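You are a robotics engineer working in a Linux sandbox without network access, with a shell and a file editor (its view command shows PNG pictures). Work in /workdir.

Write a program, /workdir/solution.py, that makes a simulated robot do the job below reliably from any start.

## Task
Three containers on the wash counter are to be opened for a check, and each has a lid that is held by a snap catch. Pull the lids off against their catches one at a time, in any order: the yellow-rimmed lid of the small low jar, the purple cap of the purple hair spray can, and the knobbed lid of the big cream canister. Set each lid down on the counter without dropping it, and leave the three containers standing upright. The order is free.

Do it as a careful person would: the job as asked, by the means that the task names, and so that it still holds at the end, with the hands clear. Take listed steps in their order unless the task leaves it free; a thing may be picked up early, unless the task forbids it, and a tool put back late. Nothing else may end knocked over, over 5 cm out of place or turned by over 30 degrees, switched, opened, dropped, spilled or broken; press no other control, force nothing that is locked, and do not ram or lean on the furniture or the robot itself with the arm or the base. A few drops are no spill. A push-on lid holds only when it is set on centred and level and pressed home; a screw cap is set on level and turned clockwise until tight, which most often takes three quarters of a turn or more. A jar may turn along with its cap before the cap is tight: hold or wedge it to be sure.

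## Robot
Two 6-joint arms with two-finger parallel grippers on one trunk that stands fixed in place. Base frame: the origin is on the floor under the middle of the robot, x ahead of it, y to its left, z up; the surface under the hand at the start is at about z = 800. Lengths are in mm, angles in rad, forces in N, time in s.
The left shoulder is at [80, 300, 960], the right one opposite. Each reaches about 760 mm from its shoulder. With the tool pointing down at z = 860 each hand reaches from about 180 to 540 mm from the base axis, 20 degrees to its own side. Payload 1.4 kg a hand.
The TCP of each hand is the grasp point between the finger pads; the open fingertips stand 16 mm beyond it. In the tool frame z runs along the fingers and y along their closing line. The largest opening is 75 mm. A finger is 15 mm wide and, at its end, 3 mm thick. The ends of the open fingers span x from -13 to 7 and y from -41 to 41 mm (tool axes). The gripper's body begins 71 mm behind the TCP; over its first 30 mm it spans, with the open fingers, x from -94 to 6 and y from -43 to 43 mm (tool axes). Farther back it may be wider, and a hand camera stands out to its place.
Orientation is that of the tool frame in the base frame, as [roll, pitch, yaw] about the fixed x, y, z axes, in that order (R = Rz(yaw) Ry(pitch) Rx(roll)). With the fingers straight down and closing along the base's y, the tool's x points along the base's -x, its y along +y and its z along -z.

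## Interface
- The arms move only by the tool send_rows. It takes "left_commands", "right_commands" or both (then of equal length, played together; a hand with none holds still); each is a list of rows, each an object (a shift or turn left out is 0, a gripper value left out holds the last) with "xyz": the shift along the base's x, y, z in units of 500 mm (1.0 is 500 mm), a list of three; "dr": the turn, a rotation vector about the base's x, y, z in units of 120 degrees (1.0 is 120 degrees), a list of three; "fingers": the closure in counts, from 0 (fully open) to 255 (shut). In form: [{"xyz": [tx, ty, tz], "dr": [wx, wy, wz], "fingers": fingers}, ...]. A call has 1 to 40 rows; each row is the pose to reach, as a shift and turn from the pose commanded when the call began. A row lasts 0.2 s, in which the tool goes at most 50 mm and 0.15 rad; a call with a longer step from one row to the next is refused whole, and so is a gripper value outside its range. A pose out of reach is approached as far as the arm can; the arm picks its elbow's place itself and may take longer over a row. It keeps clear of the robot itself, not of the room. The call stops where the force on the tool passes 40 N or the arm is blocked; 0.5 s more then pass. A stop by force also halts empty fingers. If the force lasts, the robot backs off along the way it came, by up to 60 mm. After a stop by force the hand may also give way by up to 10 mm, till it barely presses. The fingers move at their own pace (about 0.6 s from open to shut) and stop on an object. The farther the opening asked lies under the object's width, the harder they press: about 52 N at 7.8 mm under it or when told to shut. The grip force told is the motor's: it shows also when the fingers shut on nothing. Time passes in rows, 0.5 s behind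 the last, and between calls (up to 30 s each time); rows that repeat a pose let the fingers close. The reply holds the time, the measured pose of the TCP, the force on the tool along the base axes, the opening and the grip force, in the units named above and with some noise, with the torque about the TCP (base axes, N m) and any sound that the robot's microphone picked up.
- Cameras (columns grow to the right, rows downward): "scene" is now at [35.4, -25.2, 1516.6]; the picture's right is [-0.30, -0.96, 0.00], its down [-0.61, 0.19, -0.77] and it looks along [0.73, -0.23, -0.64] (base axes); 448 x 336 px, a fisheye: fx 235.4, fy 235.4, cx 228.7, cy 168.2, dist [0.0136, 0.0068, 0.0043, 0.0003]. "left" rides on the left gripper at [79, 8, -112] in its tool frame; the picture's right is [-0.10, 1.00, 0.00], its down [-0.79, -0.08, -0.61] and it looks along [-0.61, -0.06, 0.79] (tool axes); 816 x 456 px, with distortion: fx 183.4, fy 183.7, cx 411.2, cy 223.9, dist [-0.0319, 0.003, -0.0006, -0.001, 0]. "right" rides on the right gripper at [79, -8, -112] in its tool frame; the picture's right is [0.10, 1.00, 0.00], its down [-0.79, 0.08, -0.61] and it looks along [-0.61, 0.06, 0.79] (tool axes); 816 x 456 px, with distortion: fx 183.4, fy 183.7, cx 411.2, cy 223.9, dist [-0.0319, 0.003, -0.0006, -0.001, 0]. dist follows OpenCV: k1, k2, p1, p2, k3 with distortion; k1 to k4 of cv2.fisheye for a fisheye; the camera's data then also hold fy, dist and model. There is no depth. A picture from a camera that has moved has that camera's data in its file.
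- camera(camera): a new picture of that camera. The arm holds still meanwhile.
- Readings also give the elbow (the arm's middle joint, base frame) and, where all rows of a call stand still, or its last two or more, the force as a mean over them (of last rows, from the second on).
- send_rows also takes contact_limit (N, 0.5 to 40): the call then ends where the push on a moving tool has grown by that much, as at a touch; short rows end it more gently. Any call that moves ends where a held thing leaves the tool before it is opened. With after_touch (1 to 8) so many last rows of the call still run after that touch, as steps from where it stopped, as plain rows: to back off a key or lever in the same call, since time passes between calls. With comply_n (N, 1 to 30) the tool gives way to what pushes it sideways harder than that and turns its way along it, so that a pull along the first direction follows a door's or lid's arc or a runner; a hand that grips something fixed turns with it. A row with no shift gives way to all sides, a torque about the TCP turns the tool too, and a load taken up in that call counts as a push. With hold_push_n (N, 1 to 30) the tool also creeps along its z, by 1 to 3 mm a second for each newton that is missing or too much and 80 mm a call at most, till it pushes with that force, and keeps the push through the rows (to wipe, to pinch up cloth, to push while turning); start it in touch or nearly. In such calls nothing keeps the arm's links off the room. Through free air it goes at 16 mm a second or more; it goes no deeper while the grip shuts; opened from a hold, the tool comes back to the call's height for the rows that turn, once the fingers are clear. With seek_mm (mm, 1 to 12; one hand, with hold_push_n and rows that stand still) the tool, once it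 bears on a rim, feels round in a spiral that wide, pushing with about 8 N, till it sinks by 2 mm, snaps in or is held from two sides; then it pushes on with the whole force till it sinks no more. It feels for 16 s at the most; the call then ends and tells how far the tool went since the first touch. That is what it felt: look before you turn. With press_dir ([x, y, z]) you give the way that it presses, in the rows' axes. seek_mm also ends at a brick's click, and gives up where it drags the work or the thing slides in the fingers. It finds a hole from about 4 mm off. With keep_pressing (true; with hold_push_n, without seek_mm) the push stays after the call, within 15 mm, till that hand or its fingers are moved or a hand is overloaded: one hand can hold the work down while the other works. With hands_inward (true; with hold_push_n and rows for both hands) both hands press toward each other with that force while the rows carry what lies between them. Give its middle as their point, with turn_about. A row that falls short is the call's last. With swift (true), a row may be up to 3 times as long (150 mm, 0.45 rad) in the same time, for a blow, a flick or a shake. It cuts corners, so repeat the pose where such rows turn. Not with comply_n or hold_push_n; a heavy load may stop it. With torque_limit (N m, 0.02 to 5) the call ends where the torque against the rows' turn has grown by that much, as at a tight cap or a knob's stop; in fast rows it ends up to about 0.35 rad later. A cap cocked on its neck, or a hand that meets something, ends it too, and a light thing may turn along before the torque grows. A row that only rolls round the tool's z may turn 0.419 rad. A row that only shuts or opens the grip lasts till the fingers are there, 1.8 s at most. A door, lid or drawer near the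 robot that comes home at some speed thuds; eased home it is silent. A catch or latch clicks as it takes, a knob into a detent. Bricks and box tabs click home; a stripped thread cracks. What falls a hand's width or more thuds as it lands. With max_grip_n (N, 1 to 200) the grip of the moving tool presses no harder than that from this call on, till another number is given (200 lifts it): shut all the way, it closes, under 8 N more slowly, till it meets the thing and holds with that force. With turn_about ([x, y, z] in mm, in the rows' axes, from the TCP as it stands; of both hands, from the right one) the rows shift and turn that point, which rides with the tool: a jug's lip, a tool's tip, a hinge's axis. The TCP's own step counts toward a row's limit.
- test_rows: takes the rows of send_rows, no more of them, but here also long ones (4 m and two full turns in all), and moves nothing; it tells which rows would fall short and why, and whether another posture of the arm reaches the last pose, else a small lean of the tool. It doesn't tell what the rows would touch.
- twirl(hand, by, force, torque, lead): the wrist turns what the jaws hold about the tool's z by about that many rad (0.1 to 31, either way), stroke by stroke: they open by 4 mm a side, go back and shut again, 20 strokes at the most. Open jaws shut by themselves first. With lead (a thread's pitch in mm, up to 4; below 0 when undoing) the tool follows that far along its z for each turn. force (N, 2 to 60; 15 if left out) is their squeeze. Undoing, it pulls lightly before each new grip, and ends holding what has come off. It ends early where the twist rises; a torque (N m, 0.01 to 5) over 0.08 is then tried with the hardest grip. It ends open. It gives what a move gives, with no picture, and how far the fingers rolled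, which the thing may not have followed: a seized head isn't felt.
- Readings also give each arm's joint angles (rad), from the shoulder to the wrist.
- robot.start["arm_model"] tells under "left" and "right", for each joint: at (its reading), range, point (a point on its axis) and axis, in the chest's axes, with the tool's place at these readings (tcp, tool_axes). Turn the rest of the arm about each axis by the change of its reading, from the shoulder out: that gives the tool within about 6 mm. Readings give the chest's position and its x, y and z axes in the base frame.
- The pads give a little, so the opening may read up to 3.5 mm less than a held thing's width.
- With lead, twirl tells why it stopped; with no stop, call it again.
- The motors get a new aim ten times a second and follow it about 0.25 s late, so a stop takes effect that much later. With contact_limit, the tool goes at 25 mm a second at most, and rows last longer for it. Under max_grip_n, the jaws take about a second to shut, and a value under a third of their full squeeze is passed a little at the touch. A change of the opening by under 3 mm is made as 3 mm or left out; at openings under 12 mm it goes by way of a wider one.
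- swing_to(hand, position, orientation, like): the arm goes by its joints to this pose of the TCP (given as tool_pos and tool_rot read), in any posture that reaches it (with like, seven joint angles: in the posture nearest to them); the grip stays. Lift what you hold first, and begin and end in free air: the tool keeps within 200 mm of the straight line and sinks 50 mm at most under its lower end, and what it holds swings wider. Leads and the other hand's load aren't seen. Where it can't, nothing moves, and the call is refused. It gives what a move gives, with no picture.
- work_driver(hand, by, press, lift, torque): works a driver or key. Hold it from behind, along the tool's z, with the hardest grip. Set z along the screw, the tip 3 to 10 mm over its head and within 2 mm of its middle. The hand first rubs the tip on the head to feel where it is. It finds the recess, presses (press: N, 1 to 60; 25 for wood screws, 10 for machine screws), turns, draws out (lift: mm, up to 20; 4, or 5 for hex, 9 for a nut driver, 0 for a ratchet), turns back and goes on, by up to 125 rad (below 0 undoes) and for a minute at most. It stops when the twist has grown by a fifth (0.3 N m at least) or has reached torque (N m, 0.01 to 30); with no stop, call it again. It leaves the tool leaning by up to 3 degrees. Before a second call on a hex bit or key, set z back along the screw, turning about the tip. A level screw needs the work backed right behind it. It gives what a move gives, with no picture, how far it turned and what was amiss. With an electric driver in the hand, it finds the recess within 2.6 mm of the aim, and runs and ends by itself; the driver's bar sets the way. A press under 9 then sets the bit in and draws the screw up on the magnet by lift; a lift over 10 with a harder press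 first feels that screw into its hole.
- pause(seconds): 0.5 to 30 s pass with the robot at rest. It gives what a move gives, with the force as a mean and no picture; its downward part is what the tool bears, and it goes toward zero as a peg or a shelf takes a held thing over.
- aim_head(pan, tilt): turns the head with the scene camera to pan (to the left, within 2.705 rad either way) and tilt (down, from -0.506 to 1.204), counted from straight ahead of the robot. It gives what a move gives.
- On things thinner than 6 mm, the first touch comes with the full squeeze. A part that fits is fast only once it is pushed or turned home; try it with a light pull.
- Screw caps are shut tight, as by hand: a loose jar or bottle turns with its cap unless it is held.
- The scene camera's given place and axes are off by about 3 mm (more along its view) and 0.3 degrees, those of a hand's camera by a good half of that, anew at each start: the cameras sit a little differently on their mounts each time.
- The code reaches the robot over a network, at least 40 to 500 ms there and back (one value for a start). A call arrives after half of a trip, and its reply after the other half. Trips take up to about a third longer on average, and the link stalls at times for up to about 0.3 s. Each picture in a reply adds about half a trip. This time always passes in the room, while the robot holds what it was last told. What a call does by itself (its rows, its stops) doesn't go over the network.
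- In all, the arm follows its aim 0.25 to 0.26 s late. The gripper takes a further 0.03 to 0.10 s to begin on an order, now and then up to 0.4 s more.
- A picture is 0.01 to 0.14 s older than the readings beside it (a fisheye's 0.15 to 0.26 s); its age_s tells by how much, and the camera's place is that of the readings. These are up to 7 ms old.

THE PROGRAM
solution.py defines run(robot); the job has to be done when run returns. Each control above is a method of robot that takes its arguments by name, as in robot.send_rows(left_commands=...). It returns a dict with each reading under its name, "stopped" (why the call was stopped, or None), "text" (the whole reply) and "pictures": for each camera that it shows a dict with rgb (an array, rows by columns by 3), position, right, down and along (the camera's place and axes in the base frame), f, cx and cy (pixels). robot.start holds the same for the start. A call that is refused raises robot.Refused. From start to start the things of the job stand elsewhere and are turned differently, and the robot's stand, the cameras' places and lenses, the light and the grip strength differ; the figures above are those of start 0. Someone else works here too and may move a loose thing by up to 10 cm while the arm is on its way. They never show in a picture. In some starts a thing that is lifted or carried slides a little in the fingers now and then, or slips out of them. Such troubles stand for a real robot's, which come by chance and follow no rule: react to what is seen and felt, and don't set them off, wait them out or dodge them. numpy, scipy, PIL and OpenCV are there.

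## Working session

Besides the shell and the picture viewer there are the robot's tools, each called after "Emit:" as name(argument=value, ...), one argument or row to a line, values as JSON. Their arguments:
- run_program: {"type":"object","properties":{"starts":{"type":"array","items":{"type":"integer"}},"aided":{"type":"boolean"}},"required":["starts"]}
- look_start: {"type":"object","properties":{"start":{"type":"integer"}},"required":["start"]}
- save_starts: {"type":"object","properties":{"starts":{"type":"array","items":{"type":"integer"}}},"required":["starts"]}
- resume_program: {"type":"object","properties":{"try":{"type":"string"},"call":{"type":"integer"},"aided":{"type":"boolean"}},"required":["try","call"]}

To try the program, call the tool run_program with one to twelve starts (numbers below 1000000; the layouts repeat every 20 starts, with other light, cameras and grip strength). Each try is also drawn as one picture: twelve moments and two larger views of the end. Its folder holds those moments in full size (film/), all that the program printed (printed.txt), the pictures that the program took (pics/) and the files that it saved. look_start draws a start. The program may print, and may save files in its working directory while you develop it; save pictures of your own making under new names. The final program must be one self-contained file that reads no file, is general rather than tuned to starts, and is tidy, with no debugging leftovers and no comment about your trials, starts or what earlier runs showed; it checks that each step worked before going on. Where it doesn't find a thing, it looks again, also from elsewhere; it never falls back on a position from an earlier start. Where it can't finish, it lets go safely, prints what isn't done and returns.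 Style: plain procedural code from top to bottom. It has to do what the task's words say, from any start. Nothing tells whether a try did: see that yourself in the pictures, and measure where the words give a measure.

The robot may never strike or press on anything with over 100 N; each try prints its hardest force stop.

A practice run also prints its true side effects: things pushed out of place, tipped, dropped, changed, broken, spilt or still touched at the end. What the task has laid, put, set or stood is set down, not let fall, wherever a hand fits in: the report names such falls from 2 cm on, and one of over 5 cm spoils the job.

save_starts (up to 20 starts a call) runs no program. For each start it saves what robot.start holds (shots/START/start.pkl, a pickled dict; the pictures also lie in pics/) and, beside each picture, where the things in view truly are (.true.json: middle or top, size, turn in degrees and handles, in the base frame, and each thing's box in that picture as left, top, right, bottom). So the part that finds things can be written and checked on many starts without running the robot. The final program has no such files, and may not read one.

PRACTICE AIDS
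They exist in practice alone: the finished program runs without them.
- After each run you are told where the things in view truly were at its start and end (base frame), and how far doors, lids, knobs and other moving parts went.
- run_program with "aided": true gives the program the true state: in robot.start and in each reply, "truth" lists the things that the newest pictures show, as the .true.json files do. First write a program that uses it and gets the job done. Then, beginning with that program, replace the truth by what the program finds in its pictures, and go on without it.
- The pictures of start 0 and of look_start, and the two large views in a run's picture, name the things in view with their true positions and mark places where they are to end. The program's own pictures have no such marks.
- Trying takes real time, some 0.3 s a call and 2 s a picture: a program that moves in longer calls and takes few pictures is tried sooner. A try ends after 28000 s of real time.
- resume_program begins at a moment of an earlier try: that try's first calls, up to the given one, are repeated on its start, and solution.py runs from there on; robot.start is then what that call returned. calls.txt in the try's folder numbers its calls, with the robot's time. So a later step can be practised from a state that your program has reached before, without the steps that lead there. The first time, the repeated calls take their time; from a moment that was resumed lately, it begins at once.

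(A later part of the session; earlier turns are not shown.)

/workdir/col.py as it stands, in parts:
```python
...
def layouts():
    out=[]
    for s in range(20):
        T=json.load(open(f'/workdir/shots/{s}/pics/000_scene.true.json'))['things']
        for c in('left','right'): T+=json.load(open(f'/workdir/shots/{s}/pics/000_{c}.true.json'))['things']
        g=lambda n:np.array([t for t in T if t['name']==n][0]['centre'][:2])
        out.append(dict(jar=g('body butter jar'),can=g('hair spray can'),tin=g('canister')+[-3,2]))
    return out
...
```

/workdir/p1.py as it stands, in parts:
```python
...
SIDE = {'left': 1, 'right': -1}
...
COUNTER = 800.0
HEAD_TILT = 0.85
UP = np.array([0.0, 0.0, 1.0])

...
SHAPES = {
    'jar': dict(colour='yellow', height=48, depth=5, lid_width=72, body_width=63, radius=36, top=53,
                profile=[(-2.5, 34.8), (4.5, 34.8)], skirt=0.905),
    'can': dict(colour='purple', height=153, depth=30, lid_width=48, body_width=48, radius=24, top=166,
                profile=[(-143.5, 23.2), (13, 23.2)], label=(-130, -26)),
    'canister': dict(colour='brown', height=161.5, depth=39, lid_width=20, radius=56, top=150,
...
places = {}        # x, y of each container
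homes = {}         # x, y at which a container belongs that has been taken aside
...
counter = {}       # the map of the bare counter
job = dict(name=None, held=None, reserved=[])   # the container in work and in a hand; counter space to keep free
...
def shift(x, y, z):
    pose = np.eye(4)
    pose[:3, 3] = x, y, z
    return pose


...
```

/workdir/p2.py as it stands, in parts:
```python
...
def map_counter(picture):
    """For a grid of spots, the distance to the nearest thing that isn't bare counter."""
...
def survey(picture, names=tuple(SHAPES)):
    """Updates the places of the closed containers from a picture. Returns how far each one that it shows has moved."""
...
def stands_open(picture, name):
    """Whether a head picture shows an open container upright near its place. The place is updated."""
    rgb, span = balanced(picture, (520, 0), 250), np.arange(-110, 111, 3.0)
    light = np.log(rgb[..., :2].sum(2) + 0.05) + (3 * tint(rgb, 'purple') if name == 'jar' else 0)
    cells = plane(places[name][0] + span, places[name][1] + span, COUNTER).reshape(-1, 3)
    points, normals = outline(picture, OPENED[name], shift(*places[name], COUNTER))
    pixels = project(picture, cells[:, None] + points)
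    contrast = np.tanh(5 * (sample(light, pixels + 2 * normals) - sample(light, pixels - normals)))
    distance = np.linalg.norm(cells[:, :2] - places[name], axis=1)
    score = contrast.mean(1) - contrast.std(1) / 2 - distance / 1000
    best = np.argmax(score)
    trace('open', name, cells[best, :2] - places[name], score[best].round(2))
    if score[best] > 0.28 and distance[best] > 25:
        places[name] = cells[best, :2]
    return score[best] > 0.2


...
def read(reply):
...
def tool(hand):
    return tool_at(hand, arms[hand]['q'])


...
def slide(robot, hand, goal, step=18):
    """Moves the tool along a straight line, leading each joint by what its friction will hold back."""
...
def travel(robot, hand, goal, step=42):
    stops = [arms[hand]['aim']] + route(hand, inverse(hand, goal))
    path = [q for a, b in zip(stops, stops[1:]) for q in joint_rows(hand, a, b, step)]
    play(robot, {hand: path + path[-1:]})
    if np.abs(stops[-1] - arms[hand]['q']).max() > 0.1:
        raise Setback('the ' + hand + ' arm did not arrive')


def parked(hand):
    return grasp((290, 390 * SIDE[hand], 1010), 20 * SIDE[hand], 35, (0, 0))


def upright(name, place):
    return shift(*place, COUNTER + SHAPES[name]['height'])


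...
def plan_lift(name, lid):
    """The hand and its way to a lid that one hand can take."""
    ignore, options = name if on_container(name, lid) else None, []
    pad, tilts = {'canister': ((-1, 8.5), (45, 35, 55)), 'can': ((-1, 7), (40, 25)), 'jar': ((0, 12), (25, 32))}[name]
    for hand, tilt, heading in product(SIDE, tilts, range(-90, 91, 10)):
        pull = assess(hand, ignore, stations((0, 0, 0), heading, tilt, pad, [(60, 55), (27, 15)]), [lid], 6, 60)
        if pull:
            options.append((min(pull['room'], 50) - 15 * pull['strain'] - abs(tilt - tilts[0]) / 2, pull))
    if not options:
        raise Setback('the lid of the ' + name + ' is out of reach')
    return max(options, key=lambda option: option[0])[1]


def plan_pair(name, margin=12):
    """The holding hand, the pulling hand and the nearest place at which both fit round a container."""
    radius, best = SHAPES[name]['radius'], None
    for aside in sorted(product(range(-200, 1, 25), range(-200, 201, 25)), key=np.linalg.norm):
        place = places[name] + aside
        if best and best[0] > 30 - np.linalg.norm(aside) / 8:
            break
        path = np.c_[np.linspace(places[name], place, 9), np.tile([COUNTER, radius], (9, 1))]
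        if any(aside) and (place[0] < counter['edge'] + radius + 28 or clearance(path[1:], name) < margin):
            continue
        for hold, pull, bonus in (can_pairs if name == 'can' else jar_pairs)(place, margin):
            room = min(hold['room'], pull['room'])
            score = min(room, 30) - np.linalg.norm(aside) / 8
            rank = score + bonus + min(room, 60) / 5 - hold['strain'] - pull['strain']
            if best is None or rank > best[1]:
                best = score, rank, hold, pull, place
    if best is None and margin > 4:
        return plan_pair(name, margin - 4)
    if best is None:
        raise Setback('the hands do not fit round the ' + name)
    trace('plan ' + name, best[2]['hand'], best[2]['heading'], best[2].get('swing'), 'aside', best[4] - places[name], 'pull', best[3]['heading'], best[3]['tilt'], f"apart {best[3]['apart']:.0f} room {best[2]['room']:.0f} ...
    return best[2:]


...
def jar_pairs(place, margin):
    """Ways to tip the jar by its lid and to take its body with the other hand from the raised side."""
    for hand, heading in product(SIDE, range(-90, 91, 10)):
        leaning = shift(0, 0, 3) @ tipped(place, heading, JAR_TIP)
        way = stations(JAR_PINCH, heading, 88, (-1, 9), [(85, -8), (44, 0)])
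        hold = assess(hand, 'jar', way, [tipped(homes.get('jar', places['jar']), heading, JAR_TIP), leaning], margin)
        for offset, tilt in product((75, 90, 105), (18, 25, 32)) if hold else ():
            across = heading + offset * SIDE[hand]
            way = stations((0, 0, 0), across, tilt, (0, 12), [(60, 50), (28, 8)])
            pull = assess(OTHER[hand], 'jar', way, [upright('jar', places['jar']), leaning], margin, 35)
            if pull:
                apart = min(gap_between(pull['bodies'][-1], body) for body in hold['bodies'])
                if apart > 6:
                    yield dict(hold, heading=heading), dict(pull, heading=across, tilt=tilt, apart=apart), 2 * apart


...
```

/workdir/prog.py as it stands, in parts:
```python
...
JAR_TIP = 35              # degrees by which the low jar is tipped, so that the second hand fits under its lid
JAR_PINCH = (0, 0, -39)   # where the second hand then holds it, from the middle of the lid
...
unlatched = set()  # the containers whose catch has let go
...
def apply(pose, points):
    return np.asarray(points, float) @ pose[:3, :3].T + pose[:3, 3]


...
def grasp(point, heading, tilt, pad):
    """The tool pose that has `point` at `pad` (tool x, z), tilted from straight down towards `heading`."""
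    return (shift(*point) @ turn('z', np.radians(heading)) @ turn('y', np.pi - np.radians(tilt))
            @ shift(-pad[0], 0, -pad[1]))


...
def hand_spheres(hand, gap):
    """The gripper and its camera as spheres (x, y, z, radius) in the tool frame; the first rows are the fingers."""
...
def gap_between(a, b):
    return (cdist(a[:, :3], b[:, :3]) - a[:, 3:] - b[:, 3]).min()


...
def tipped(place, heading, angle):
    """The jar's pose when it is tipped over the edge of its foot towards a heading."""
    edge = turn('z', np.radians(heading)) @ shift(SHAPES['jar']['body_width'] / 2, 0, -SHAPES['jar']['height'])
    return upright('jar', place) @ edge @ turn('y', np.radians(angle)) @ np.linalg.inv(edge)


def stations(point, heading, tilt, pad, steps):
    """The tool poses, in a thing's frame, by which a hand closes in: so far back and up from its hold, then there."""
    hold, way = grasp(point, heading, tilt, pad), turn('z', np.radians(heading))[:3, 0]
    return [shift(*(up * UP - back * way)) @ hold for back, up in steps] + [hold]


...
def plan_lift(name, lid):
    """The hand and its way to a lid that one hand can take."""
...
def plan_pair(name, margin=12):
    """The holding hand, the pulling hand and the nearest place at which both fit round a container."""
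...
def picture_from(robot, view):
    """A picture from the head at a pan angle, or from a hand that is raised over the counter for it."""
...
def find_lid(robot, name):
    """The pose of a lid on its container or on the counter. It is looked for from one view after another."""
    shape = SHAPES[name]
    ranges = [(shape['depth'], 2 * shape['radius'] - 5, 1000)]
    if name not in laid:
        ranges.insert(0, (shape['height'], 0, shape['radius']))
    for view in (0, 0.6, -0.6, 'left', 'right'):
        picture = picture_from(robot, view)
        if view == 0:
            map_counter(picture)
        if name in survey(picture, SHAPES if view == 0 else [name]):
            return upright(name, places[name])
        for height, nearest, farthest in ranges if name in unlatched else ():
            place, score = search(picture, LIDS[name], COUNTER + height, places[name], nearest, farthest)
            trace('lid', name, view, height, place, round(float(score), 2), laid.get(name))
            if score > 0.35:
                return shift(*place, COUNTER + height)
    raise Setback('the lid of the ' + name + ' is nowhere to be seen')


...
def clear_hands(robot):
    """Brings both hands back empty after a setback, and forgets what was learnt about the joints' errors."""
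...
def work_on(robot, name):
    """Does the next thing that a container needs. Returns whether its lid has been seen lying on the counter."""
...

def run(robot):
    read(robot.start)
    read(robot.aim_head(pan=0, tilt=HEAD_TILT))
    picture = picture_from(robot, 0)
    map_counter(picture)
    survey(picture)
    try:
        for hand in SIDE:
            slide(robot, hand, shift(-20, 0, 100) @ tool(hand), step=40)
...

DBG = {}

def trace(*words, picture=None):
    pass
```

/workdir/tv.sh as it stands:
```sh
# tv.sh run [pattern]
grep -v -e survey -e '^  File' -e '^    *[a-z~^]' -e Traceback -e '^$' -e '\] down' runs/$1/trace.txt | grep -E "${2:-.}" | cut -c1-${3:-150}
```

```bash
cd /workdir; python - <<'E'
s=open('p2.py').read()
s=s.replace("return score[best] > 0.2\n","return score[best] > 0.18\n")
open('p2.py','w').write(s)
s=open('p3.py').read()
s=s.replace("""        if view == 0:
            map_counter(picture)
""","""        if view == 0:
            map_counter(picture)
            for opened in laid:
                stands_open(picture, opened)
""")
s=s.replace("for view in (0, 0.6, -0.6, 'left', 'right'):","for view in (*HEAD_PANS, *SIDE):")
a=s.index("def run(robot):");b=s.index("DBG = {}")
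s=s[:a]+'''def report(robot, name, lid_seen):
    if lid_seen:
        print('The lid of the', name, 'is off and lies on the counter.')
    elif name in laid:
        print('Not confirmed: the lid of the', name, 'was laid down, but was not seen there afterwards.')
    elif name in unlatched:
        print('Not done: the lid of the', name, 'is loose, but has not been laid down.')
    else:
        print('Not done: the', name, 'is still closed.')
    if name in laid and not any(stands_open(picture_from(robot, pan), name) for pan in HEAD_PANS):
        print('Not confirmed: the open', name, 'is not seen standing upright.')
    if name in homes and np.linalg.norm(places[name] - homes[name]) > 35:
        print('Not done: the', name, 'has not been put back in its place.')


def run(robot):
    for state in (arms, places, homes, unlatched, laid):
        state.clear()
    job.update(name=None, held=None)
    read(robot.start)
    read(robot.aim_head(pan=0, tilt=HEAD_TILT))
    picture = picture_from(robot, 0)
    map_counter(picture)
    survey(picture)
    try:
        for hand in SIDE:
            slide(robot, hand, shift(-20, 0, 100) @ tool(hand), step=40)
            travel(robot, hand, parked(hand))
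    except (Setback, robot.Refused) as trouble:
        print('Raising the hands:', trouble)
        clear_hands(robot)

    done = set()
    for _, name, _ in product(range(ROUNDS), SHAPES, range(TRIES)):
        try:
            if name not in done and work_on(robot, name):
                done.add(name)
        except (Setback, robot.Refused) as trouble:
            print('Working on the ' + name + ':', trouble)
            trace('SETBACK', trouble, picture='setback')
            clear_hands(robot)

    for name in SHAPES:
        report(robot, name, name in done)


'''+s[b:]
open('p3.py','w').write(s)
s=open('p1.py').read()
s=s.replace("HEAD_TILT = 0.85\n","HEAD_TILT, HEAD_PANS = 0.85, (0, 0.6, -0.6)\nROUNDS, TRIES = 2, 4   # how often the containers are gone through, and how many goes each one gets in a round\n")
s='''"""Pulls the lids off the jar, the hair spray can and the canister, and lays them on the counter.

The head camera finds each container, and a hand's camera guides the fingers in. The jar and the can are light, so one
hand holds the body while the other pulls; the canister's own weight holds it down. The catch is heard to let go.
"""
'''+s
open('p1.py','w').write(s)
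E
cat p1.py p2.py p3.py > prog.py; python build.py
```

```text
1111 lines
```

Emit:
run_program(
  starts=[1001],
)

```text
start 1001: the program ran to its end; ended at 433 s after 231 calls; force stops 0; side effects: none; picture: runs/032_start1001/film.png
truly, at the start (base frame, mm): body butter jar middle [550.0, -150.0, 825.0], turned -90.0 degrees; hair spray can middle [601.0, 91.0, 877.0], turned 62.0 degrees; canister middle [657.0, -292.0, 869.0], turned -91.0 degrees; lid middle [550.0, -150.0, 848.0], turned -90.0 degrees; lid middle [654.0, -290.0, 945.0], turned -91.0 degrees; lid middle [601.0, 91.0, 944.0], turned 62.0 degrees; top left vanity drawer middle [650.0, 310.0, 678.0], slid to 0.0 (shut 0.0, open 465.0); second left vanity drawer middle [650.0, 310.0, 547.0], slid to 0.0 (shut 0.0, open 465.0); hairbrush middle [776.0, 463.0, 820.0], turned -42.0 degrees; towel middle [797.0, -165.0, 841.0], its own corners [[691.0, 17.0, 806.0], [684.0, -342.0, 814.0], [906.0, -345.0, 834.0], [906.0, 20.0, 832.0]], 45% lying open; top right vanity drawer middle [650.0, -604.0, 678.0], slid to 0.0 (shut 0.0, open 465.0)
truly, at the end (base frame, mm): body butter jar middle [567.0, -160.0, 825.0], turned -93.0 degrees; hair spray can middle [603.0, 90.0, 877.0], turned 62.0 degrees; canister middle [656.0, -291.0, 870.0], turned -91.0 degrees; lid middle [502.0, -239.0, 805.0], turned -113.0 degrees; lid middle [517.0, 167.0, 822.0], turned -46.0 degrees
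truly, parts that move: top left vanity drawer slides from 0 (shut) to 465 (open) mm: 0 at the start, 0 to 0 on the way, 0 at the end; second left vanity drawer slides from 0 (shut) to 465 (open) mm: 0 at the start, 0 to 0 on the way, 0 at the end; top right vanity drawer slides from 0 (shut) to 465 (open) mm: 0 at the start, 0 to 0 on the way, 0 at the end; pop-up plug slides from 0 (shut) to 11 (open) mm: -0 at the start, -0 to -0 on the way, -0 at the end; second right vanity drawer slides from 0 (shut) to 465 (open) mm: 0 at the start, 0 to 0 on the way, 0 at the end
Working on the jar: injected slip
Working on the can: injected slip
Working on the canister: injected slip
The lid of the jar is off and lies on the counter.
The lid of the can is off and lies on the counter.
The lid of the canister is off and lies on the counter.
```

```bash
cd /workdir; ./tv.sh 032_start1001 "open|SETB|FAULT|\] lid" 120
```

```text
      FAULT ('jar', 'tipped') right
[22] SETBACK injected slip 
[86] open jar [ 13. -11.] 0.3 
[86] lid jar 0 5 [ 507. -241.] 0.57 [ 495. -245.] 
[87] open jar [13. -8.] 0.3 
      FAULT ('can', 'off') right
[134] SETBACK injected slip 
[135] open jar [13. -8.] 0.29 
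[135] lid can 0 153 [612.4  92.8] 0.61 None 
[188] open jar [13. -8.] 0.27 
[188] open can [13. -5.] 0.66 
[188] lid can 0 30 [572.7 -14.7] 0.6 [545. -15.] 
[189] open jar [ 16. -11.] 0.27 
[189] open can [13. -5.] 0.66 
      FAULT ('canister', 'above') right
[201] SETBACK injected slip 
[206] open jar [ 16. -11.] 0.3 
[206] open can [13. -5.] 0.66 
[206] lid canister 0 161.5 None 0.0 None 
[206] lid canister 0 39 [ 576.7 -399.3] 0.55 None 
[228] open jar [ 13. -11.] 0.34 
[228] open can [13. -5.] 0.65 
[228] open canister [4. 1.] 0.98 
[228] lid canister 0 39 [522.7 167.3] 0.74 [515. 175.] 
[229] open jar [ 16. -11.] 0.32 
[230] open can [13. -5.] 0.66 
[231] open canister [4. 1.] 0.98 
```

```bash
cd /workdir; python - <<'E'
from col import layouts
import numpy as np
for s,L in enumerate(layouts()): print(s,L['jar'],L['can']-L['jar'],L['can'],end=' | ')
E
cat > pg.py <<'E'
import sys,time,numpy as np,prog
from prog import *
np.set_printoptions(precision=0,suppress=True)
rng=np.random.default_rng(int(sys.argv[1]));info=[]
for x in eval(sys.argv[2]):
  for y in (-200,-150,-100,-50,0,50,100):
    row=[]
    for c in ((20,116),(85,116),(85,315),(20,315)):
        j=np.array([x,y],float);places.update(jar=j,can=j+c,canister=j+(104,-140));counter['edge']=x-122;unlatched.clear();out=''
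        for m in SHAPES:
            try:
                if m=='canister': p=plan_lift(m,upright(m,places[m]));out+=f"{p['room']:3.0f}"
                else: h,p,pl=plan_pair(m);out+=f"{min(h['room'],p['room']):3.0f}/{np.linalg.norm(pl-places[m]):<3.0f}"
            except Setback: out+=' --FAIL'
            unlatched.add(m)
        row.append(out)
    print(x,f'{y:4d}',' | '.join(row),flush=True)
E
(timeout 570 python pg.py 1 "(350,450,550)" > a1.txt & timeout 570 python pg.py 2 "(400,500,600)" > a2.txt; wait); echo; sort -s -k1,1n a1.txt a2.txt
```

```text
0 [450. -50.] [ 27. 169.] [477. 119.] | 1 [ 550. -150.] [ 51. 241.] [601.  91.] | 2 [ 400. -100.] [ 83. 257.] [483. 157.] | 3 [450.   0.] [ 20. 256.] [470. 256.] | 4 [ 400. -100.] [ 25. 120.] [425.  20.] | 5 [450.  50.] [ 46. 152.] [496. 202.] | 6 [ 500. -100.] [ 80. 284.] [580. 184.] | 7 [ 550. -100.] [ 54. 176.] [604.  76.] | 8 [450. -50.] [ 70. 117.] [520.  67.] | 9 [400.   0.] [ 60. 251.] [460. 251.] | 10 [450. -50.] [ 62. 147.] [512.  97.] | 11 [ 450. -150.] [ 71. 160.] [521.  10.] | 12 [ 350. -150.] [ 52. 179.] [402.  29.] | 13 [500. -50.] [ 26. 252.] [526. 202.] | 14 [ 350. -100.] [ 73. 126.] [423.  26.] | 15 [500. -50.] [ 24. 158.] [524. 108.] | 16 [450. -50.] [ 28. 314.] [478. 264.] | 17 [500.   0.] [ 51. 224.] [551. 224.] | 18 [ 400. -150.] [ 45. 128.] [445. -22.] | 19 [400.   0.] [ 32. 123.] [432. 123.] | 
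350 -200  15/103 50/0   50 |  34/50  50/0   50 |  32/0   50/0   50 |  32/0   50/0   50
350 -150  26/103 50/0   50 |  34/50  50/0   50 |  41/0   41/0   50 |  41/0   50/0   50
350 -100  33/112 50/0   50 |  34/50  50/0   50 |  40/0   41/0   50 |  40/0   50/0   50
350  -50  30/103 50/0   50 |  31/71  50/0   50 |  50/0   41/0   50 |  50/0   50/0   50
350    0  30/103 50/0   50 |  38/71  37/25  50 |  50/0   50/35  50 |  50/0   50/25  50
350   50  30/103 30/0   50 |  31/50  31/75  50 |  50/0   30/214 50 |  50/0   41/56  50
350  100  30/103 14/71  50 |  31/50  24/150 50 |  50/0   --FAIL 50 |  50/0   --FAIL 50
400 -200  18/71  50/0   50 |  34/50  37/0   50 |  36/25  39/0   50 |  36/25  50/0   50
400 -150  31/103 50/0   50 |  34/50  50/0   50 |  50/0   41/0   50 |  50/0   50/0   50
400 -100  35/112 50/0   50 |  31/50  50/0   50 |  50/0   41/0   50 |  50/0   50/0   50
400  -50  30/103 50/0   50 |  31/50  28/0   50 |  50/0   50/35  50 |  50/0   50/0   50
400    0  30/103 30/0   50 |  31/50  35/50  50 |  50/0   43/71  50 |  50/0   44/25  50
400   50  30/103 42/25  50 |  31/50  37/79  50 |  50/0   47/224 50 |  50/0   41/202 50
400  100  30/103 37/71  50 |  31/50  44/135 50 |  50/0   --FAIL 50 |  50/0   --FAIL 50
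450 -200  26/71  50/0   50 |  34/50  28/0   50 |  36/25  37/0   50 |  36/25  50/0   50
450 -150  22/71  49/0   50 |  32/50  28/0   50 |  50/0   50/0   50 |  50/0   50/0   50
450 -100  26/71  43/0   50 |  31/50  28/0   50 |  50/0   50/35  50 |  50/0   50/0   50
450  -50  26/71  43/0   50 |  31/50  28/25  50 |  50/0   43/71  50 |  50/0   44/25  50
450    0  26/71  50/25  50 |  31/50  43/56  50 |  50/0   50/202 50 |  50/0   37/79  50
450   50  30/103 48/35  50 |  31/50  34/103 50 |  50/0   50/250 50 |  50/0   50/214 50
450  100  30/103 48/90  50 |  31/50  46/158 50 |  50/0   --FAIL 50 |  50/0   --FAIL 50
500 -200  26/71  50/0   50 |  29/71  50/50  50 |  29/71  50/50  50 |  29/71  50/0   50
500 -150  26/71  43/0   50 |  29/50  50/50  50 |  36/25  50/50  50 |  36/25  50/0   50
500 -100  26/71  50/0   50 |  32/71  48/50  50 |  50/0   40/79  50 |  50/0   44/25  50
500  -50  30/103 50/0   50 |  31/50  32/71  50 |  50/0   50/195 50 |  50/0   45/75  50
500    0  30/103 50/56  50 |  31/50  50/103 50 |  50/0   50/230 50 |  50/0   50/190 50
500   50  30/103 50/79  50 |  31/50  41/135 50 |  50/0   --FAIL 50 |  50/0   --FAIL 50
500  100  30/103 18/90  50 |  31/50  29/168 50 |  50/0   --FAIL 50 |  50/0   --FAIL 50
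550 -200  --FAIL 50/25  50 |  --FAIL 50/100 50 |  --FAIL 50/100 50 |  --FAIL 40/25  50
550 -150  20/71  50/25  50 |  29/71  50/100 50 |  29/71  40/100 50 |  29/71  43/50  50
550 -100  20/71  50/35  50 |  29/71  50/100 50 |  36/50  50/195 50 |  36/50  45/75  50
550  -50  20/71  50/50  50 |  29/71  50/125 50 |  33/25  50/230 50 |  33/25  50/190 50
550    0  33/103 36/71  50 |  31/50  36/135 50 |  50/0   --FAIL 50 |  50/0   --FAIL 50
550   50  30/103 20/90  50 |  31/50  26/168 50 |  44/0   --FAIL 50 |  44/0   --FAIL 50
550  100  30/103 19/90  --FAIL |  31/50  --FAIL --FAIL |  44/0   --FAIL --FAIL |  44/0   --FAIL --FAIL
600 -200  --FAIL 50/75  --FAIL |  --FAIL 50/150 --FAIL |  --FAIL 47/150 --FAIL |  --FAIL 50/75  --FAIL
600 -150  --FAIL 50/75  --FAIL |  --FAIL 50/150 --FAIL |  --FAIL 50/212 --FAIL |  --FAIL 30/79  --FAIL
600 -100  --FAIL 50/79  --FAIL |  --FAIL 50/150 --FAIL |  --FAIL 50/250 --FAIL |  --FAIL --FAIL --FAIL
600  -50   5/56  23/90  --FAIL |  33/71  39/158 --FAIL |  33/71  --FAIL --FAIL |  33/71  --FAIL --FAIL
600    0  --FAIL 21/90  --FAIL |  --FAIL --FAIL --FAIL |  --FAIL --FAIL --FAIL |  --FAIL --FAIL --FAIL
600   50  39/112 20/90  --FAIL |  33/71  --FAIL --FAIL |  43/25  --FAIL --FAIL |  43/25  --FAIL --FAIL
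600  100  --FAIL --FAIL --FAIL |  --FAIL --FAIL --FAIL |  --FAIL --FAIL --FAIL |  --FAIL --FAIL --FAIL
```

```bash
cd /workdir; cat > t12.py <<'E'
from prog import *
for offset in (45,60,75,90,105,120,135):
    row=[]
    for tilt in (10,18,25,32,40,48,56):
        th=shift(0,0,3)@tipped((450,0),50,JAR_TIP)
        hs=hand_spheres('right',75);ps=hand_spheres('left',75)
        W=lambda T,s:np.c_[apply(T,s[:,:3]),s[:,3]]
        hb=[W(th@w,hs) for w in stations(JAR_PINCH,50,88,(-1,9),[(85,-8),(44,0)])]
        pb=W(th@grasp((0,0,0),50-offset,tilt,(0,12)),ps)
        row.append(f"{min(gap_between(pb,b) for b in hb):5.1f}/{(pb[:,2]-pb[:,3]).min()-800:3.0f}")
    print(offset,*row)
E
python t12.py
```

```text
45   4.4/ 39   4.5/ 40   4.5/ 40   4.5/ 40   4.6/ 39  -2.2/ 39 -11.7/ 38
60   5.4/ 36   5.7/ 37   6.1/ 37   6.6/ 36   2.6/ 36  -7.0/ 35 -14.0/ 35
75   7.0/ 35   8.7/ 34   9.9/ 34   9.0/ 33   3.5/ 33  -0.3/ 33  -4.6/ 32
90   8.0/ 33  12.0/ 33  12.3/ 33   8.7/ 32   5.0/ 32   2.3/ 32   1.0/ 31
105   7.8/ 34  10.4/ 33   9.1/ 33   7.3/ 32   5.1/ 32   3.2/ 32   1.7/ 19
120   6.7/ 35   6.2/ 35   5.7/ 34   5.4/ 34   5.1/ 34   3.8/ 17   2.5/ -2
135   4.1/ 38   4.1/ 38   4.0/ 38   3.9/ 37   3.5/ 18   3.3/ -1   3.0/-20
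```

```bash
cd /workdir; cp p2.py bak/p2_c5b.py; python - <<'E'
s=open('p2.py').read()
s=s.replace("product((75, 90, 105), (18, 25, 32)) if hold","product((75, 90, 105), (18, 25, 32, 40)) if hold").replace("if apart > 6:","if apart > margin / 2:")
s=s.replace("((-1, 8.5), (45, 35, 55))","((-1, 8.5), (45, 35, 55, 65))")
s=s.replace("product(range(-200, 1, 25), range(-200, 201, 25))","product(range(-225, 1, 25), range(-300, 301, 25))")
open('p2.py','w').write(s)
s=open('pg.py').read()
s=s.replace("for y in (-200,-150,-100,-50,0,50,100):","for y in eval(sys.argv[3]):").replace("can=j+c,","can=np.minimum(j+c,(999,320)),").replace("""out+=f"{min(h['room'],p['room']):3.0f}/{np.linalg.norm(pl-places[m]):<3.0f}\"""","""out+=f"{min(h['room'],p['room']):3.0f}/{np.linalg.norm(pl-places[m]):<3.0f}t{p['tilt']}\"""")
open('pg.py','w').write(s)
E
cat p1.py p2.py p3.py > prog.py; (timeout 570 python pg.py 1 "(550,)" "(-200,-50,0,50,100)" > a1.txt & timeout 570 python pg.py 2 "(600,)" "(-200,-150,-100,-50,0,50)" > a2.txt; wait); cat a1.txt a2.txt
```

```text
550 -200  --FAIL 50/25 t53 50 |  --FAIL 50/100t53 50 |  --FAIL 50/100t53 50 |  --FAIL 40/25 t53 50
550  -50  20/71 t32 50/50 t53 50 |  29/71 t25 50/125t53 50 |  33/25 t32 50/230t53 50 |  33/25 t32 50/190t53 50
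550    0  33/103t32 36/71 t53 50 |  31/50 t32 36/135t53 50 |  50/0  t32 50/270t53 50 |  50/0  t32 50/237t53 50
550   50  30/103t25 20/90 t53 50 |  31/50 t32 26/168t53 50 |  44/0  t25 25/292t53 50 |  44/0  t25 --FAIL 50
550  100  30/103t25 19/90 t53 50 |  31/50 t32 --FAIL 50 |  44/0  t25 --FAIL 50 |  29/0  t25 --FAIL 50
600 -200  --FAIL 50/75 t53 50 |  --FAIL 50/150t53 50 |  --FAIL 47/150t53 50 |  --FAIL 50/75 t53 50
600 -150  --FAIL 50/75 t53 50 |  --FAIL 50/150t53 50 |  --FAIL 50/212t53 50 |  --FAIL 30/79 t53 50
600 -100  20/71 t40 50/79 t53 50 |  32/71 t40 50/150t53 50 |  32/71 t40 50/250t53 50 |  32/71 t40 50/237t53 50
600  -50  20/71 t40 23/90 t53 50 |  33/71 t32 39/158t53 50 |  33/71 t32 39/292t53 50 |  33/71 t32 25/285t53 50
600    0  29/103t40 21/90 t53 50 |  36/50 t40 --FAIL 50 |  40/0  t40 25/335t53 50 |  40/0  t40 --FAIL 50
600   50  39/112t32 20/90 t53 50 |  33/71 t32 --FAIL 50 |  43/25 t32 --FAIL 50 |  43/25 t32 --FAIL 50
```

```bash
cd /workdir; cat > t13.py <<'E'
import prog
from prog import *
np.set_printoptions(precision=0,suppress=True)
prog.trace=lambda *a,**k: print(*a,end=' | ')
for j in ((550,-200),(600,-150),(600,-200)):
  for short in (15,30):
    j=np.array(j,float);places.update(jar=j,can=j+(50,200),canister=j+(104,-140));counter['edge']=j[0]-122
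    d=np.array([60,300])-j;homes['jar']=j+short*d/np.linalg.norm(d);print(j,short,end=' ')
    try: plan_pair('jar');print()
    except Setback: print('FAIL')
E
python t13.py
```

```text
[ 550. -200.] 15 FAIL
[ 550. -200.] 30 plan jar left -60 None aside [-50.  50.] pull 30 25 apart 12 room 50 29 | 
[ 600. -150.] 15 FAIL
[ 600. -150.] 30 plan jar left -50 None aside [-50.  50.] pull 40 40 apart 5 room 50 32 | 
[ 600. -200.] 15 FAIL
[ 600. -200.] 30 FAIL
```

```bash
cd /workdir && ls && wc -l p1.py p2.py p3.py prog.py final.py solution.py && cat build.py && cat sol_dev.py
```

```text
__pycache__
a.png
a1.txt
a2.txt
ap.py
b.png
bak
body.py
body2.py
build.py
c0.txt
cal.py
cal2.py
cal3.py
cal_band.py
cal_lid.py
col.py
cols.py
core.py
crop.py
dev.py
ends.pkl
faults.json
feat.py
final.py
fl.py
fr.py
geo.py
j0.txt
jl.py
knob.pkl
lag.py
last.sh
lg.py
lib.py
mont.py
motion.py
obs.pkl
p1.py
p2.py
p3.py
pc.txt
pg.py
pics
pj.txt
pm.py
pm1.txt
pm2.txt
pm3.py
pm4.py
pm5.py
prog.py
pt.py
rect.py
rel.py
rel2.py
replay.py
replay_band.py
rig2.py
runs
s2.py
search.py
shots
shp.py
sol_dev.py
solution.py
st.py
start0
stats.py
sv.py
t1.py
t10.py
t11.py
t12.py
t13.py
t2.py
t3.py
t4.py
t5.py
t6.py
t7.py
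t8.py
t9.py
tab.py
tile0.png
tile1.png
tv.sh
vision.py
vt.py
vt_draw.py
   261 p1.py
   556 p2.py
   329 p3.py
  1146 prog.py
  1111 final.py
     5 solution.py
  3408 total
"""prog.py -> final.py without the tracing"""
import re,ast,sys
s=open('prog.py').read()
s=s[:s.index("\n\nDBG = {}")]
s=''.join(l for l in s.splitlines(True) if not re.match(r'\s*(trace\(|DBG\[)',l))
for a,b in [("dict(pull, heading=heading + offset, tilt=tilt)","pull"),
 ("dict(hold, swung=swung, heading=heading, swing=swing), dict(pull, apart=apart)","dict(hold, swung=swung), pull"),
 ("dict(pull, heading=across, tilt=tilt, apart=apart)","pull")]:
    assert a in s,a
    s=s.replace(a,b)
assert 'trace' not in s and 'DBG' not in s
open('final.py','w').write(s)
t=ast.parse(s)
loads=[n.id for n in ast.walk(t) if isinstance(n,ast.Name) and isinstance(n.ctx,ast.Load)]
for n in t.body:
    if isinstance(n,ast.FunctionDef):
        if n.name not in loads and n.name!='run': print('unused',n.name)
        L={m.id for m in ast.walk(n) if isinstance(m,ast.Name) and isinstance(m.ctx,ast.Load)}
        for m in ast.walk(n):
            if isinstance(m,ast.Name) and isinstance(m.ctx,ast.Store) and m.id not in L and m.id!='_': print('unused local',n.name,m.id)
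            if isinstance(m,ast.arg) and m.arg not in L: print('unused arg',n.name,m.arg)
    else:
        for m in ast.walk(n):
            if isinstance(m,ast.Name) and isinstance(m.ctx,ast.Store) and m.id not in loads: print('unused',m.id)
            if isinstance(m,ast.alias) and (m.asname or m.name) not in loads: print('unused import',m.name)
for i,l in enumerate(s.splitlines(),1):
    if len(l)>120: print('long',i,len(l))
print(len(s.splitlines()),'lines')
import sys,traceback
sys.path.insert(0,'/workdir')
import importlib,prog,dev
def run(robot):
    importlib.reload(prog);importlib.reload(dev);dev.harness(robot,prog)
```

```bash
cd /workdir && cat p1.py
```

```text
"""Pulls the lids off the jar, the hair spray can and the canister, and lays them on the counter.

The head camera finds each container, and a hand's camera guides the fingers in. The jar and the can are light, so one
hand holds the body while the other pulls; the canister's own weight holds it down. The catch is heard to let go.
"""
import re
from functools import cache
from itertools import product

import cv2
import numpy as np
from scipy.ndimage import map_coordinates
from scipy.optimize import least_squares
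from scipy.spatial.distance import cdist
from scipy.spatial.transform import Rotation

# Lengths are in mm. A pose is a 4 x 4 matrix in the base frame.
SIDE = {'left': 1, 'right': -1}
OTHER = {'left': 'right', 'right': 'left'}
COUNTER = 800.0
HEAD_TILT, HEAD_PANS = 0.85, (0, 0.6, -0.6)
ROUNDS, TRIES = 2, 4   # how often the containers are gone through, and how many goes each one gets in a round
UP = np.array([0.0, 0.0, 1.0])

UPPER_ARM, FOREARM, WRIST_LINK, ELBOW_BEND = 264.0, 252.3, 74.0, 0.2403
WRIST_TO_TCP = np.array([44.3, 0.0, 166.4])
JOINT_MIN = np.array([-2.5, -1.53, 0.45, -1.535, -1.53, -2.059])
JOINT_MAX = np.array([2.5, 2.05, 3.05, 1.535, 1.53, 2.059])
JOINT_MARGIN = np.array([0.12, 0.12, 0.28, 0.12, 0.12, 0.12])      # what a plan leaves to each limit
JOINT_STIFFNESS = np.array([80e3, 80e3, 80e3, 10e3, 10e3, 10e3])  # N mm / rad
JOINT_FRICTION = np.array([4, 10, 8, 6, 7, 5]) / 1000              # rad by which a moving joint trails
JOINT_DOUBT = np.radians([1.2, 1.5, 1.2, 2.0, 2.0, 2.8])           # how far a joint's reading may be off

# Per container: the colour of its lid's grasp part, the height of the grasp point over the counter and over
# the lid's lower edge, the widths that the fingers meet, and the coloured part's profile as (height from
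# the grasp point, radius). The can's label isn't purple all round, so that stretch is left out.
SHAPES = {
    'jar': dict(colour='yellow', height=48, depth=5, lid_width=72, body_width=63, radius=36, top=53,
                profile=[(-2.5, 34.8), (4.5, 34.8)], skirt=0.905),
    'can': dict(colour='purple', height=153, depth=30, lid_width=48, body_width=48, radius=24, top=166,
                profile=[(-143.5, 23.2), (13, 23.2)], label=(-130, -26)),
    'canister': dict(colour='brown', height=161.5, depth=39, lid_width=20, radius=56, top=150,
                     profile=[(-6.4, 5.5), (-3.4, 10), (0.5, 10.5), (3.4, 9.2), (5.5, 5.5)]),
}
LIDS = dict(SHAPES, can=dict(colour='purple', profile=[(-29, 23.2), (13, 23.2)]))
CANISTER_LID = dict(profile=[(-38.5, 54), (-22.5, 54), (-17, 40.5), (-13.5, 21), (-12, 6)])
OPENED = {   # what looks darker than its surroundings on an open container, as (height over the counter, radius)
    'jar': dict(profile=[(2, 32.5), (48, 32.5)]),
    'can': dict(profile=[(2, 24), (122, 24), (145, 10)]),
    'canister': dict(profile=[(134, 51)]),
}
CONTRAST = {'yellow': 0.8, 'purple': 0.3, 'brown': 0.2}
JAR_TIP = 35              # degrees by which the low jar is tipped, so that the second hand fits under its lid
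JAR_PINCH = (0, 0, -39)   # where the second hand then holds it, from the middle of the lid

arms = {}          # per hand: joint angles, commanded angles, their estimated error, finger gap, the lid it carries
places = {}        # x, y of each container
homes = {}         # x, y at which a container belongs that has been taken aside
unlatched = set()  # the containers whose catch has let go
laid = {}          # x, y of each lid on the counter
counter = {}       # the map of the bare counter
job = dict(name=None, held=None, reserved=[])   # the container in work and in a hand; counter space to keep free


class Setback(Exception):
    """A step did not work out."""


# ---------------------------------------------------------------- geometry

def shift(x, y, z):
    pose = np.eye(4)
    pose[:3, 3] = x, y, z
    return pose


def turn(axis, angle):
    i, j = {'x': (1, 2), 'y': (2, 0), 'z': (0, 1)}[axis]
    pose = np.eye(4)
    pose[i, i] = pose[j, j] = np.cos(angle)
    pose[j, i], pose[i, j] = np.sin(angle), -np.sin(angle)
    return pose


def spin(vector):
    pose = np.eye(4)
    pose[:3, :3] = cv2.Rodrigues(np.asarray(vector, float))[0]
    return pose


def apply(pose, points):
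    return np.asarray(points, float) @ pose[:3, :3].T + pose[:3, 3]


def difference(start, end):
    """The shift and the rotation vector that lead from one pose to another."""
    return end[:3, 3] - start[:3, 3], Rotation.from_matrix(end[:3, :3] @ start[:3, :3].T).as_rotvec()


def grasp(point, heading, tilt, pad):
    """The tool pose that has `point` at `pad` (tool x, z), tilted from straight down towards `heading`."""
    return (shift(*point) @ turn('z', np.radians(heading)) @ turn('y', np.pi - np.radians(tilt))
            @ shift(-pad[0], 0, -pad[1]))


def forward(hand, q):
    """The frames of shoulder, elbow, wrist and tool."""
    shoulder = shift(60, 300 * SIDE[hand], 960) @ turn('z', q[0]) @ shift(20, 0, 0) @ turn('y', q[1])
    elbow = shoulder @ shift(0, 0, UPPER_ARM) @ turn('y', q[2] - ELBOW_BEND)
    wrist = elbow @ shift(0, 0, FOREARM) @ turn('y', q[3] + ELBOW_BEND)
    flange = wrist @ shift(0, 0, WRIST_LINK) @ turn('x', -q[4]) @ turn('z', q[5])
    return shoulder, elbow, wrist, flange @ shift(*WRIST_TO_TCP)


def inverse(hand, pose):
    """The joint angles for a tool pose; beyond its reach, the arm stretches towards it."""
    wrist = apply(pose, -WRIST_TO_TCP) - [60, 300 * SIDE[hand], 960]
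    azimuth = np.arctan2(wrist[1], wrist[0])
    local = turn('z', -azimuth) @ pose
    swing = np.arcsin(np.clip(local[1, 2], -1, 1))
    pitch = np.arctan2(local[0, 2], local[2, 2]) % (2 * np.pi)
    roll = turn('x', swing) @ turn('y', -pitch) @ local
    out = np.hypot(wrist[0], wrist[1]) - 20 - WRIST_LINK * np.sin(pitch)
    rise = wrist[2] - WRIST_LINK * np.cos(pitch)
    cosine = (out ** 2 + rise ** 2 - UPPER_ARM ** 2 - FOREARM ** 2) / (2 * UPPER_ARM * FOREARM)
    bend = max(np.arccos(np.clip(cosine, -1, 1)), JOINT_MIN[2] - ELBOW_BEND)
    shoulder = np.arctan2(out, rise) - np.arctan2(FOREARM * np.sin(bend), UPPER_ARM + FOREARM * np.cos(bend))
    elbow = bend + ELBOW_BEND
    return np.array([azimuth, shoulder, elbow, pitch - shoulder - elbow, swing, np.arctan2(roll[1, 0], roll[0, 0])])


def postures_for(hand, poses):
    """The joint angles for each pose, or None if one of them comes near a joint's limit."""
    postures = []
    for pose in poses:
        postures.append(inverse(hand, pose))
        if np.any(np.minimum(postures[-1] - JOINT_MIN, JOINT_MAX - postures[-1]) < JOINT_MARGIN):
            return None
    return postures


@cache
def hand_spheres(hand, gap):
    """The gripper and its camera as spheres (x, y, z, radius) in the tool frame; the first rows are the fingers."""
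    fingers = []
    for z in (14.5, 8, 1, -7, -16, -26, -37, -49, -61):
        radius = np.interp(-z, [-16, 60], [1.5, 11])
        edge = np.interp(-z, [-16, 35, 49, 55], [-8, -48, -70, -94])
        for x in np.linspace(edge + radius, 7 - radius, 5):
            fingers += [(x, side * (min(gap / 2 + radius, 46 - radius)), z, radius) for side in (1, -1)]
    rail = [(x, y, -77, 6) for x in np.linspace(-89, 1, 8) for y in np.linspace(-39, 39, 7)]
    motor = [(-44, 0, z, 36) for z in (-110, -135, -160)]
    stalk = [(x, 4 * SIDE[hand], -121, 8) for x in np.linspace(0, 70, 6)]
    return np.array(fingers + rail + motor + stalk + [(85, 8 * SIDE[hand], -120, 16)])


def arm_spheres(hand, q, tool_spheres):
    shoulder, elbow, wrist, tcp = forward(hand, q)
    links = [(apply(shoulder, np.outer(np.linspace(0, UPPER_ARM, 6), UP)), 48),
             (apply(elbow, np.outer(np.linspace(0, FOREARM, 7), UP)), 44),
             (apply(wrist, [(-45, 0, 30), (-45, 0, WRIST_LINK), (-85, 0, WRIST_LINK), (0, 0, WRIST_LINK)]), 40)]
    return np.vstack([np.c_[apply(tcp, tool_spheres[:, :3]), tool_spheres[:, 3]]]
                     + [np.c_[centres, np.full(len(centres), radius)] for centres, radius in links])


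def gap_between(a, b):
    return (cdist(a[:, :3], b[:, :3]) - a[:, 3:] - b[:, 3]).min()


def gap_to_cylinder(spheres, x, y, radius, top):
    across = np.hypot(spheres[:, 0] - x, spheres[:, 1] - y) - radius
    above = spheres[:, 2] - top
    outside = np.hypot(np.maximum(across, 0), np.maximum(above, 0))
    return (outside + np.minimum(np.maximum(across, above), 0) - spheres[:, 3]).min()


# ------------------------------------------------------------------ vision

def project(picture, points):
    axes = np.array([picture['right'], picture['down'], picture['along']])
    x, y, z = np.moveaxis((points - picture['position']) @ axes.T, -1, 0)
    k = picture['dist']
    if picture['model'] == 'fisheye':
        off_axis = np.hypot(x, y) + 1e-9
        angle = np.arctan2(off_axis, z)
        scale = angle * np.polyval([k[3], k[2], k[1], k[0], 1], angle ** 2) / off_axis
        u, v = x * scale, y * scale
    else:
        x, y = np.clip([x, y] / np.maximum(z, 1), -3, 3)
        r2 = x * x + y * y
        scale = np.polyval([k[4], k[1], k[0], 1], r2)
        u = x * scale + 2 * k[2] * x * y + k[3] * (r2 + 2 * x * x)
        v = y * scale + 2 * k[3] * x * y + k[2] * (r2 + 2 * y * y)
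    return np.stack([picture['f'] * u + picture['cx'], picture['fy'] * v + picture['cy']], -1)


def sample(image, pixels):
    if image.ndim == 3:
        return np.stack([sample(image[..., i], pixels) for i in range(3)], -1)
    return map_coordinates(image, [pixels[..., 1], pixels[..., 0]], order=1)


def plane(xs, ys, z):
    return np.stack(np.broadcast_arrays(xs[:, None], ys[None, :], z), -1)


def balanced(picture, around, reach):
    """The picture's colours as shares of the counter's colour near a place."""
    rgb = cv2.GaussianBlur(picture['rgb'].astype(np.float32), (0, 0), 0.6)
    span = np.linspace(-reach, reach, 40)
    colours = sample(rgb, project(picture, plane(around[0] + span, around[1] + span, COUNTER))).reshape(-1, 3)
    colours = colours[colours.sum(1) > 0]
    lit = colours[colours.sum(1) >= np.median(colours.sum(1))]
    return rgb / np.median(lit, 0)


def tint(rgb, colour):
    """How strongly each pixel has a lid's colour: about 1 on the lid and 0 elsewhere."""
    r, g, b = np.moveaxis(np.log(rgb + 0.12), -1, 0)
    strength = {'yellow': (r + g) / 2 - b, 'purple': np.minimum(r - g, b - g), 'brown': np.minimum(r - g, g - b)}
    return np.clip(strength[colour] / CONTRAST[colour], 0, 1.3)


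def outline(picture, shape, pose):
    """Points of a round thing, in its own frame, on the outline of its coloured part, and the outline's normals."""
    x, y, z = apply(np.linalg.inv(pose), picture['position'])
    angles = np.arctan2(y, x) + np.linspace(-np.pi, np.pi, 73)
    rings = np.array([[(r * np.cos(a), r * np.sin(a), height) for a in angles] for height, r in shape['profile']])
    points = rings.reshape(-1, 3)
    points = points[cv2.convexHull(project(picture, apply(pose, points)).astype(np.float32), returnPoints=False)[:, 0]]
    if 'skirt' in shape and z < 0:   # from below, the container hides all but the near side of its lid
        lower, upper = rings[:, rings[0, :, :2] @ [x, y] > 0]
        inner = lower * [shape['skirt'], shape['skirt'], 1]
        points = np.vstack([upper, lower[-1:], inner[::-1], lower[:1]])
    points = np.vstack([points, points[:1]])
    pixels = project(picture, apply(pose, points))
    length = np.r_[0, np.cumsum(np.linalg.norm(np.diff(pixels, axis=0), axis=1))]
    stations = np.linspace(0, length[-1], 140, endpoint=False)
    points = np.stack([np.interp(stations, length, points[:, i]) for i in range(3)], -1)
    pixels = project(picture, apply(pose, points))
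    tangents = np.roll(pixels, -1, 0) - np.roll(pixels, 1, 0)
    normals = tangents[:, ::-1] * [1, -1] / (np.linalg.norm(tangents, axis=1, keepdims=True) + 1e-9)
    low, high = shape.get('label', (0, 0))
    coloured = (points[:, 2] <= low) | (points[:, 2] >= high)
    return points[coloured], normals[coloured]


def edges(rgb, colour, pixels, normals, reach):
    """Where the coloured area ends along each normal, and whether there is such an edge at all."""
    offsets = np.arange(-reach, reach + 0.1, 0.5)
    along = pixels[:, None] + offsets[:, None] * normals[:, None]
    drop = sample(colour, along - 2 * normals[:, None]) - sample(colour, along + 2 * normals[:, None])
    best = np.argmax(drop - 0.02 * np.abs(offsets), axis=1)
    found = along[np.arange(len(pixels)), best]
    ramp = sample(rgb, found[:, None] + np.linspace(-2.5, 2.5, 11)[:, None] * normals[:, None])
    step = ramp[:, :1] - ramp[:, -1:]
    inside = np.clip(((ramp - ramp[:, -1:]) * step).sum(2) / ((step ** 2).sum(2) + 1e-6), 0, 1)
    in_view = np.all((found > 4) & (found < np.array(colour.shape[::-1]) - 5), axis=1)
    return found + (0.5 * inside.sum(1) - 2.75)[:, None] * normals, (drop.max(1) > 0.4) & in_view
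```

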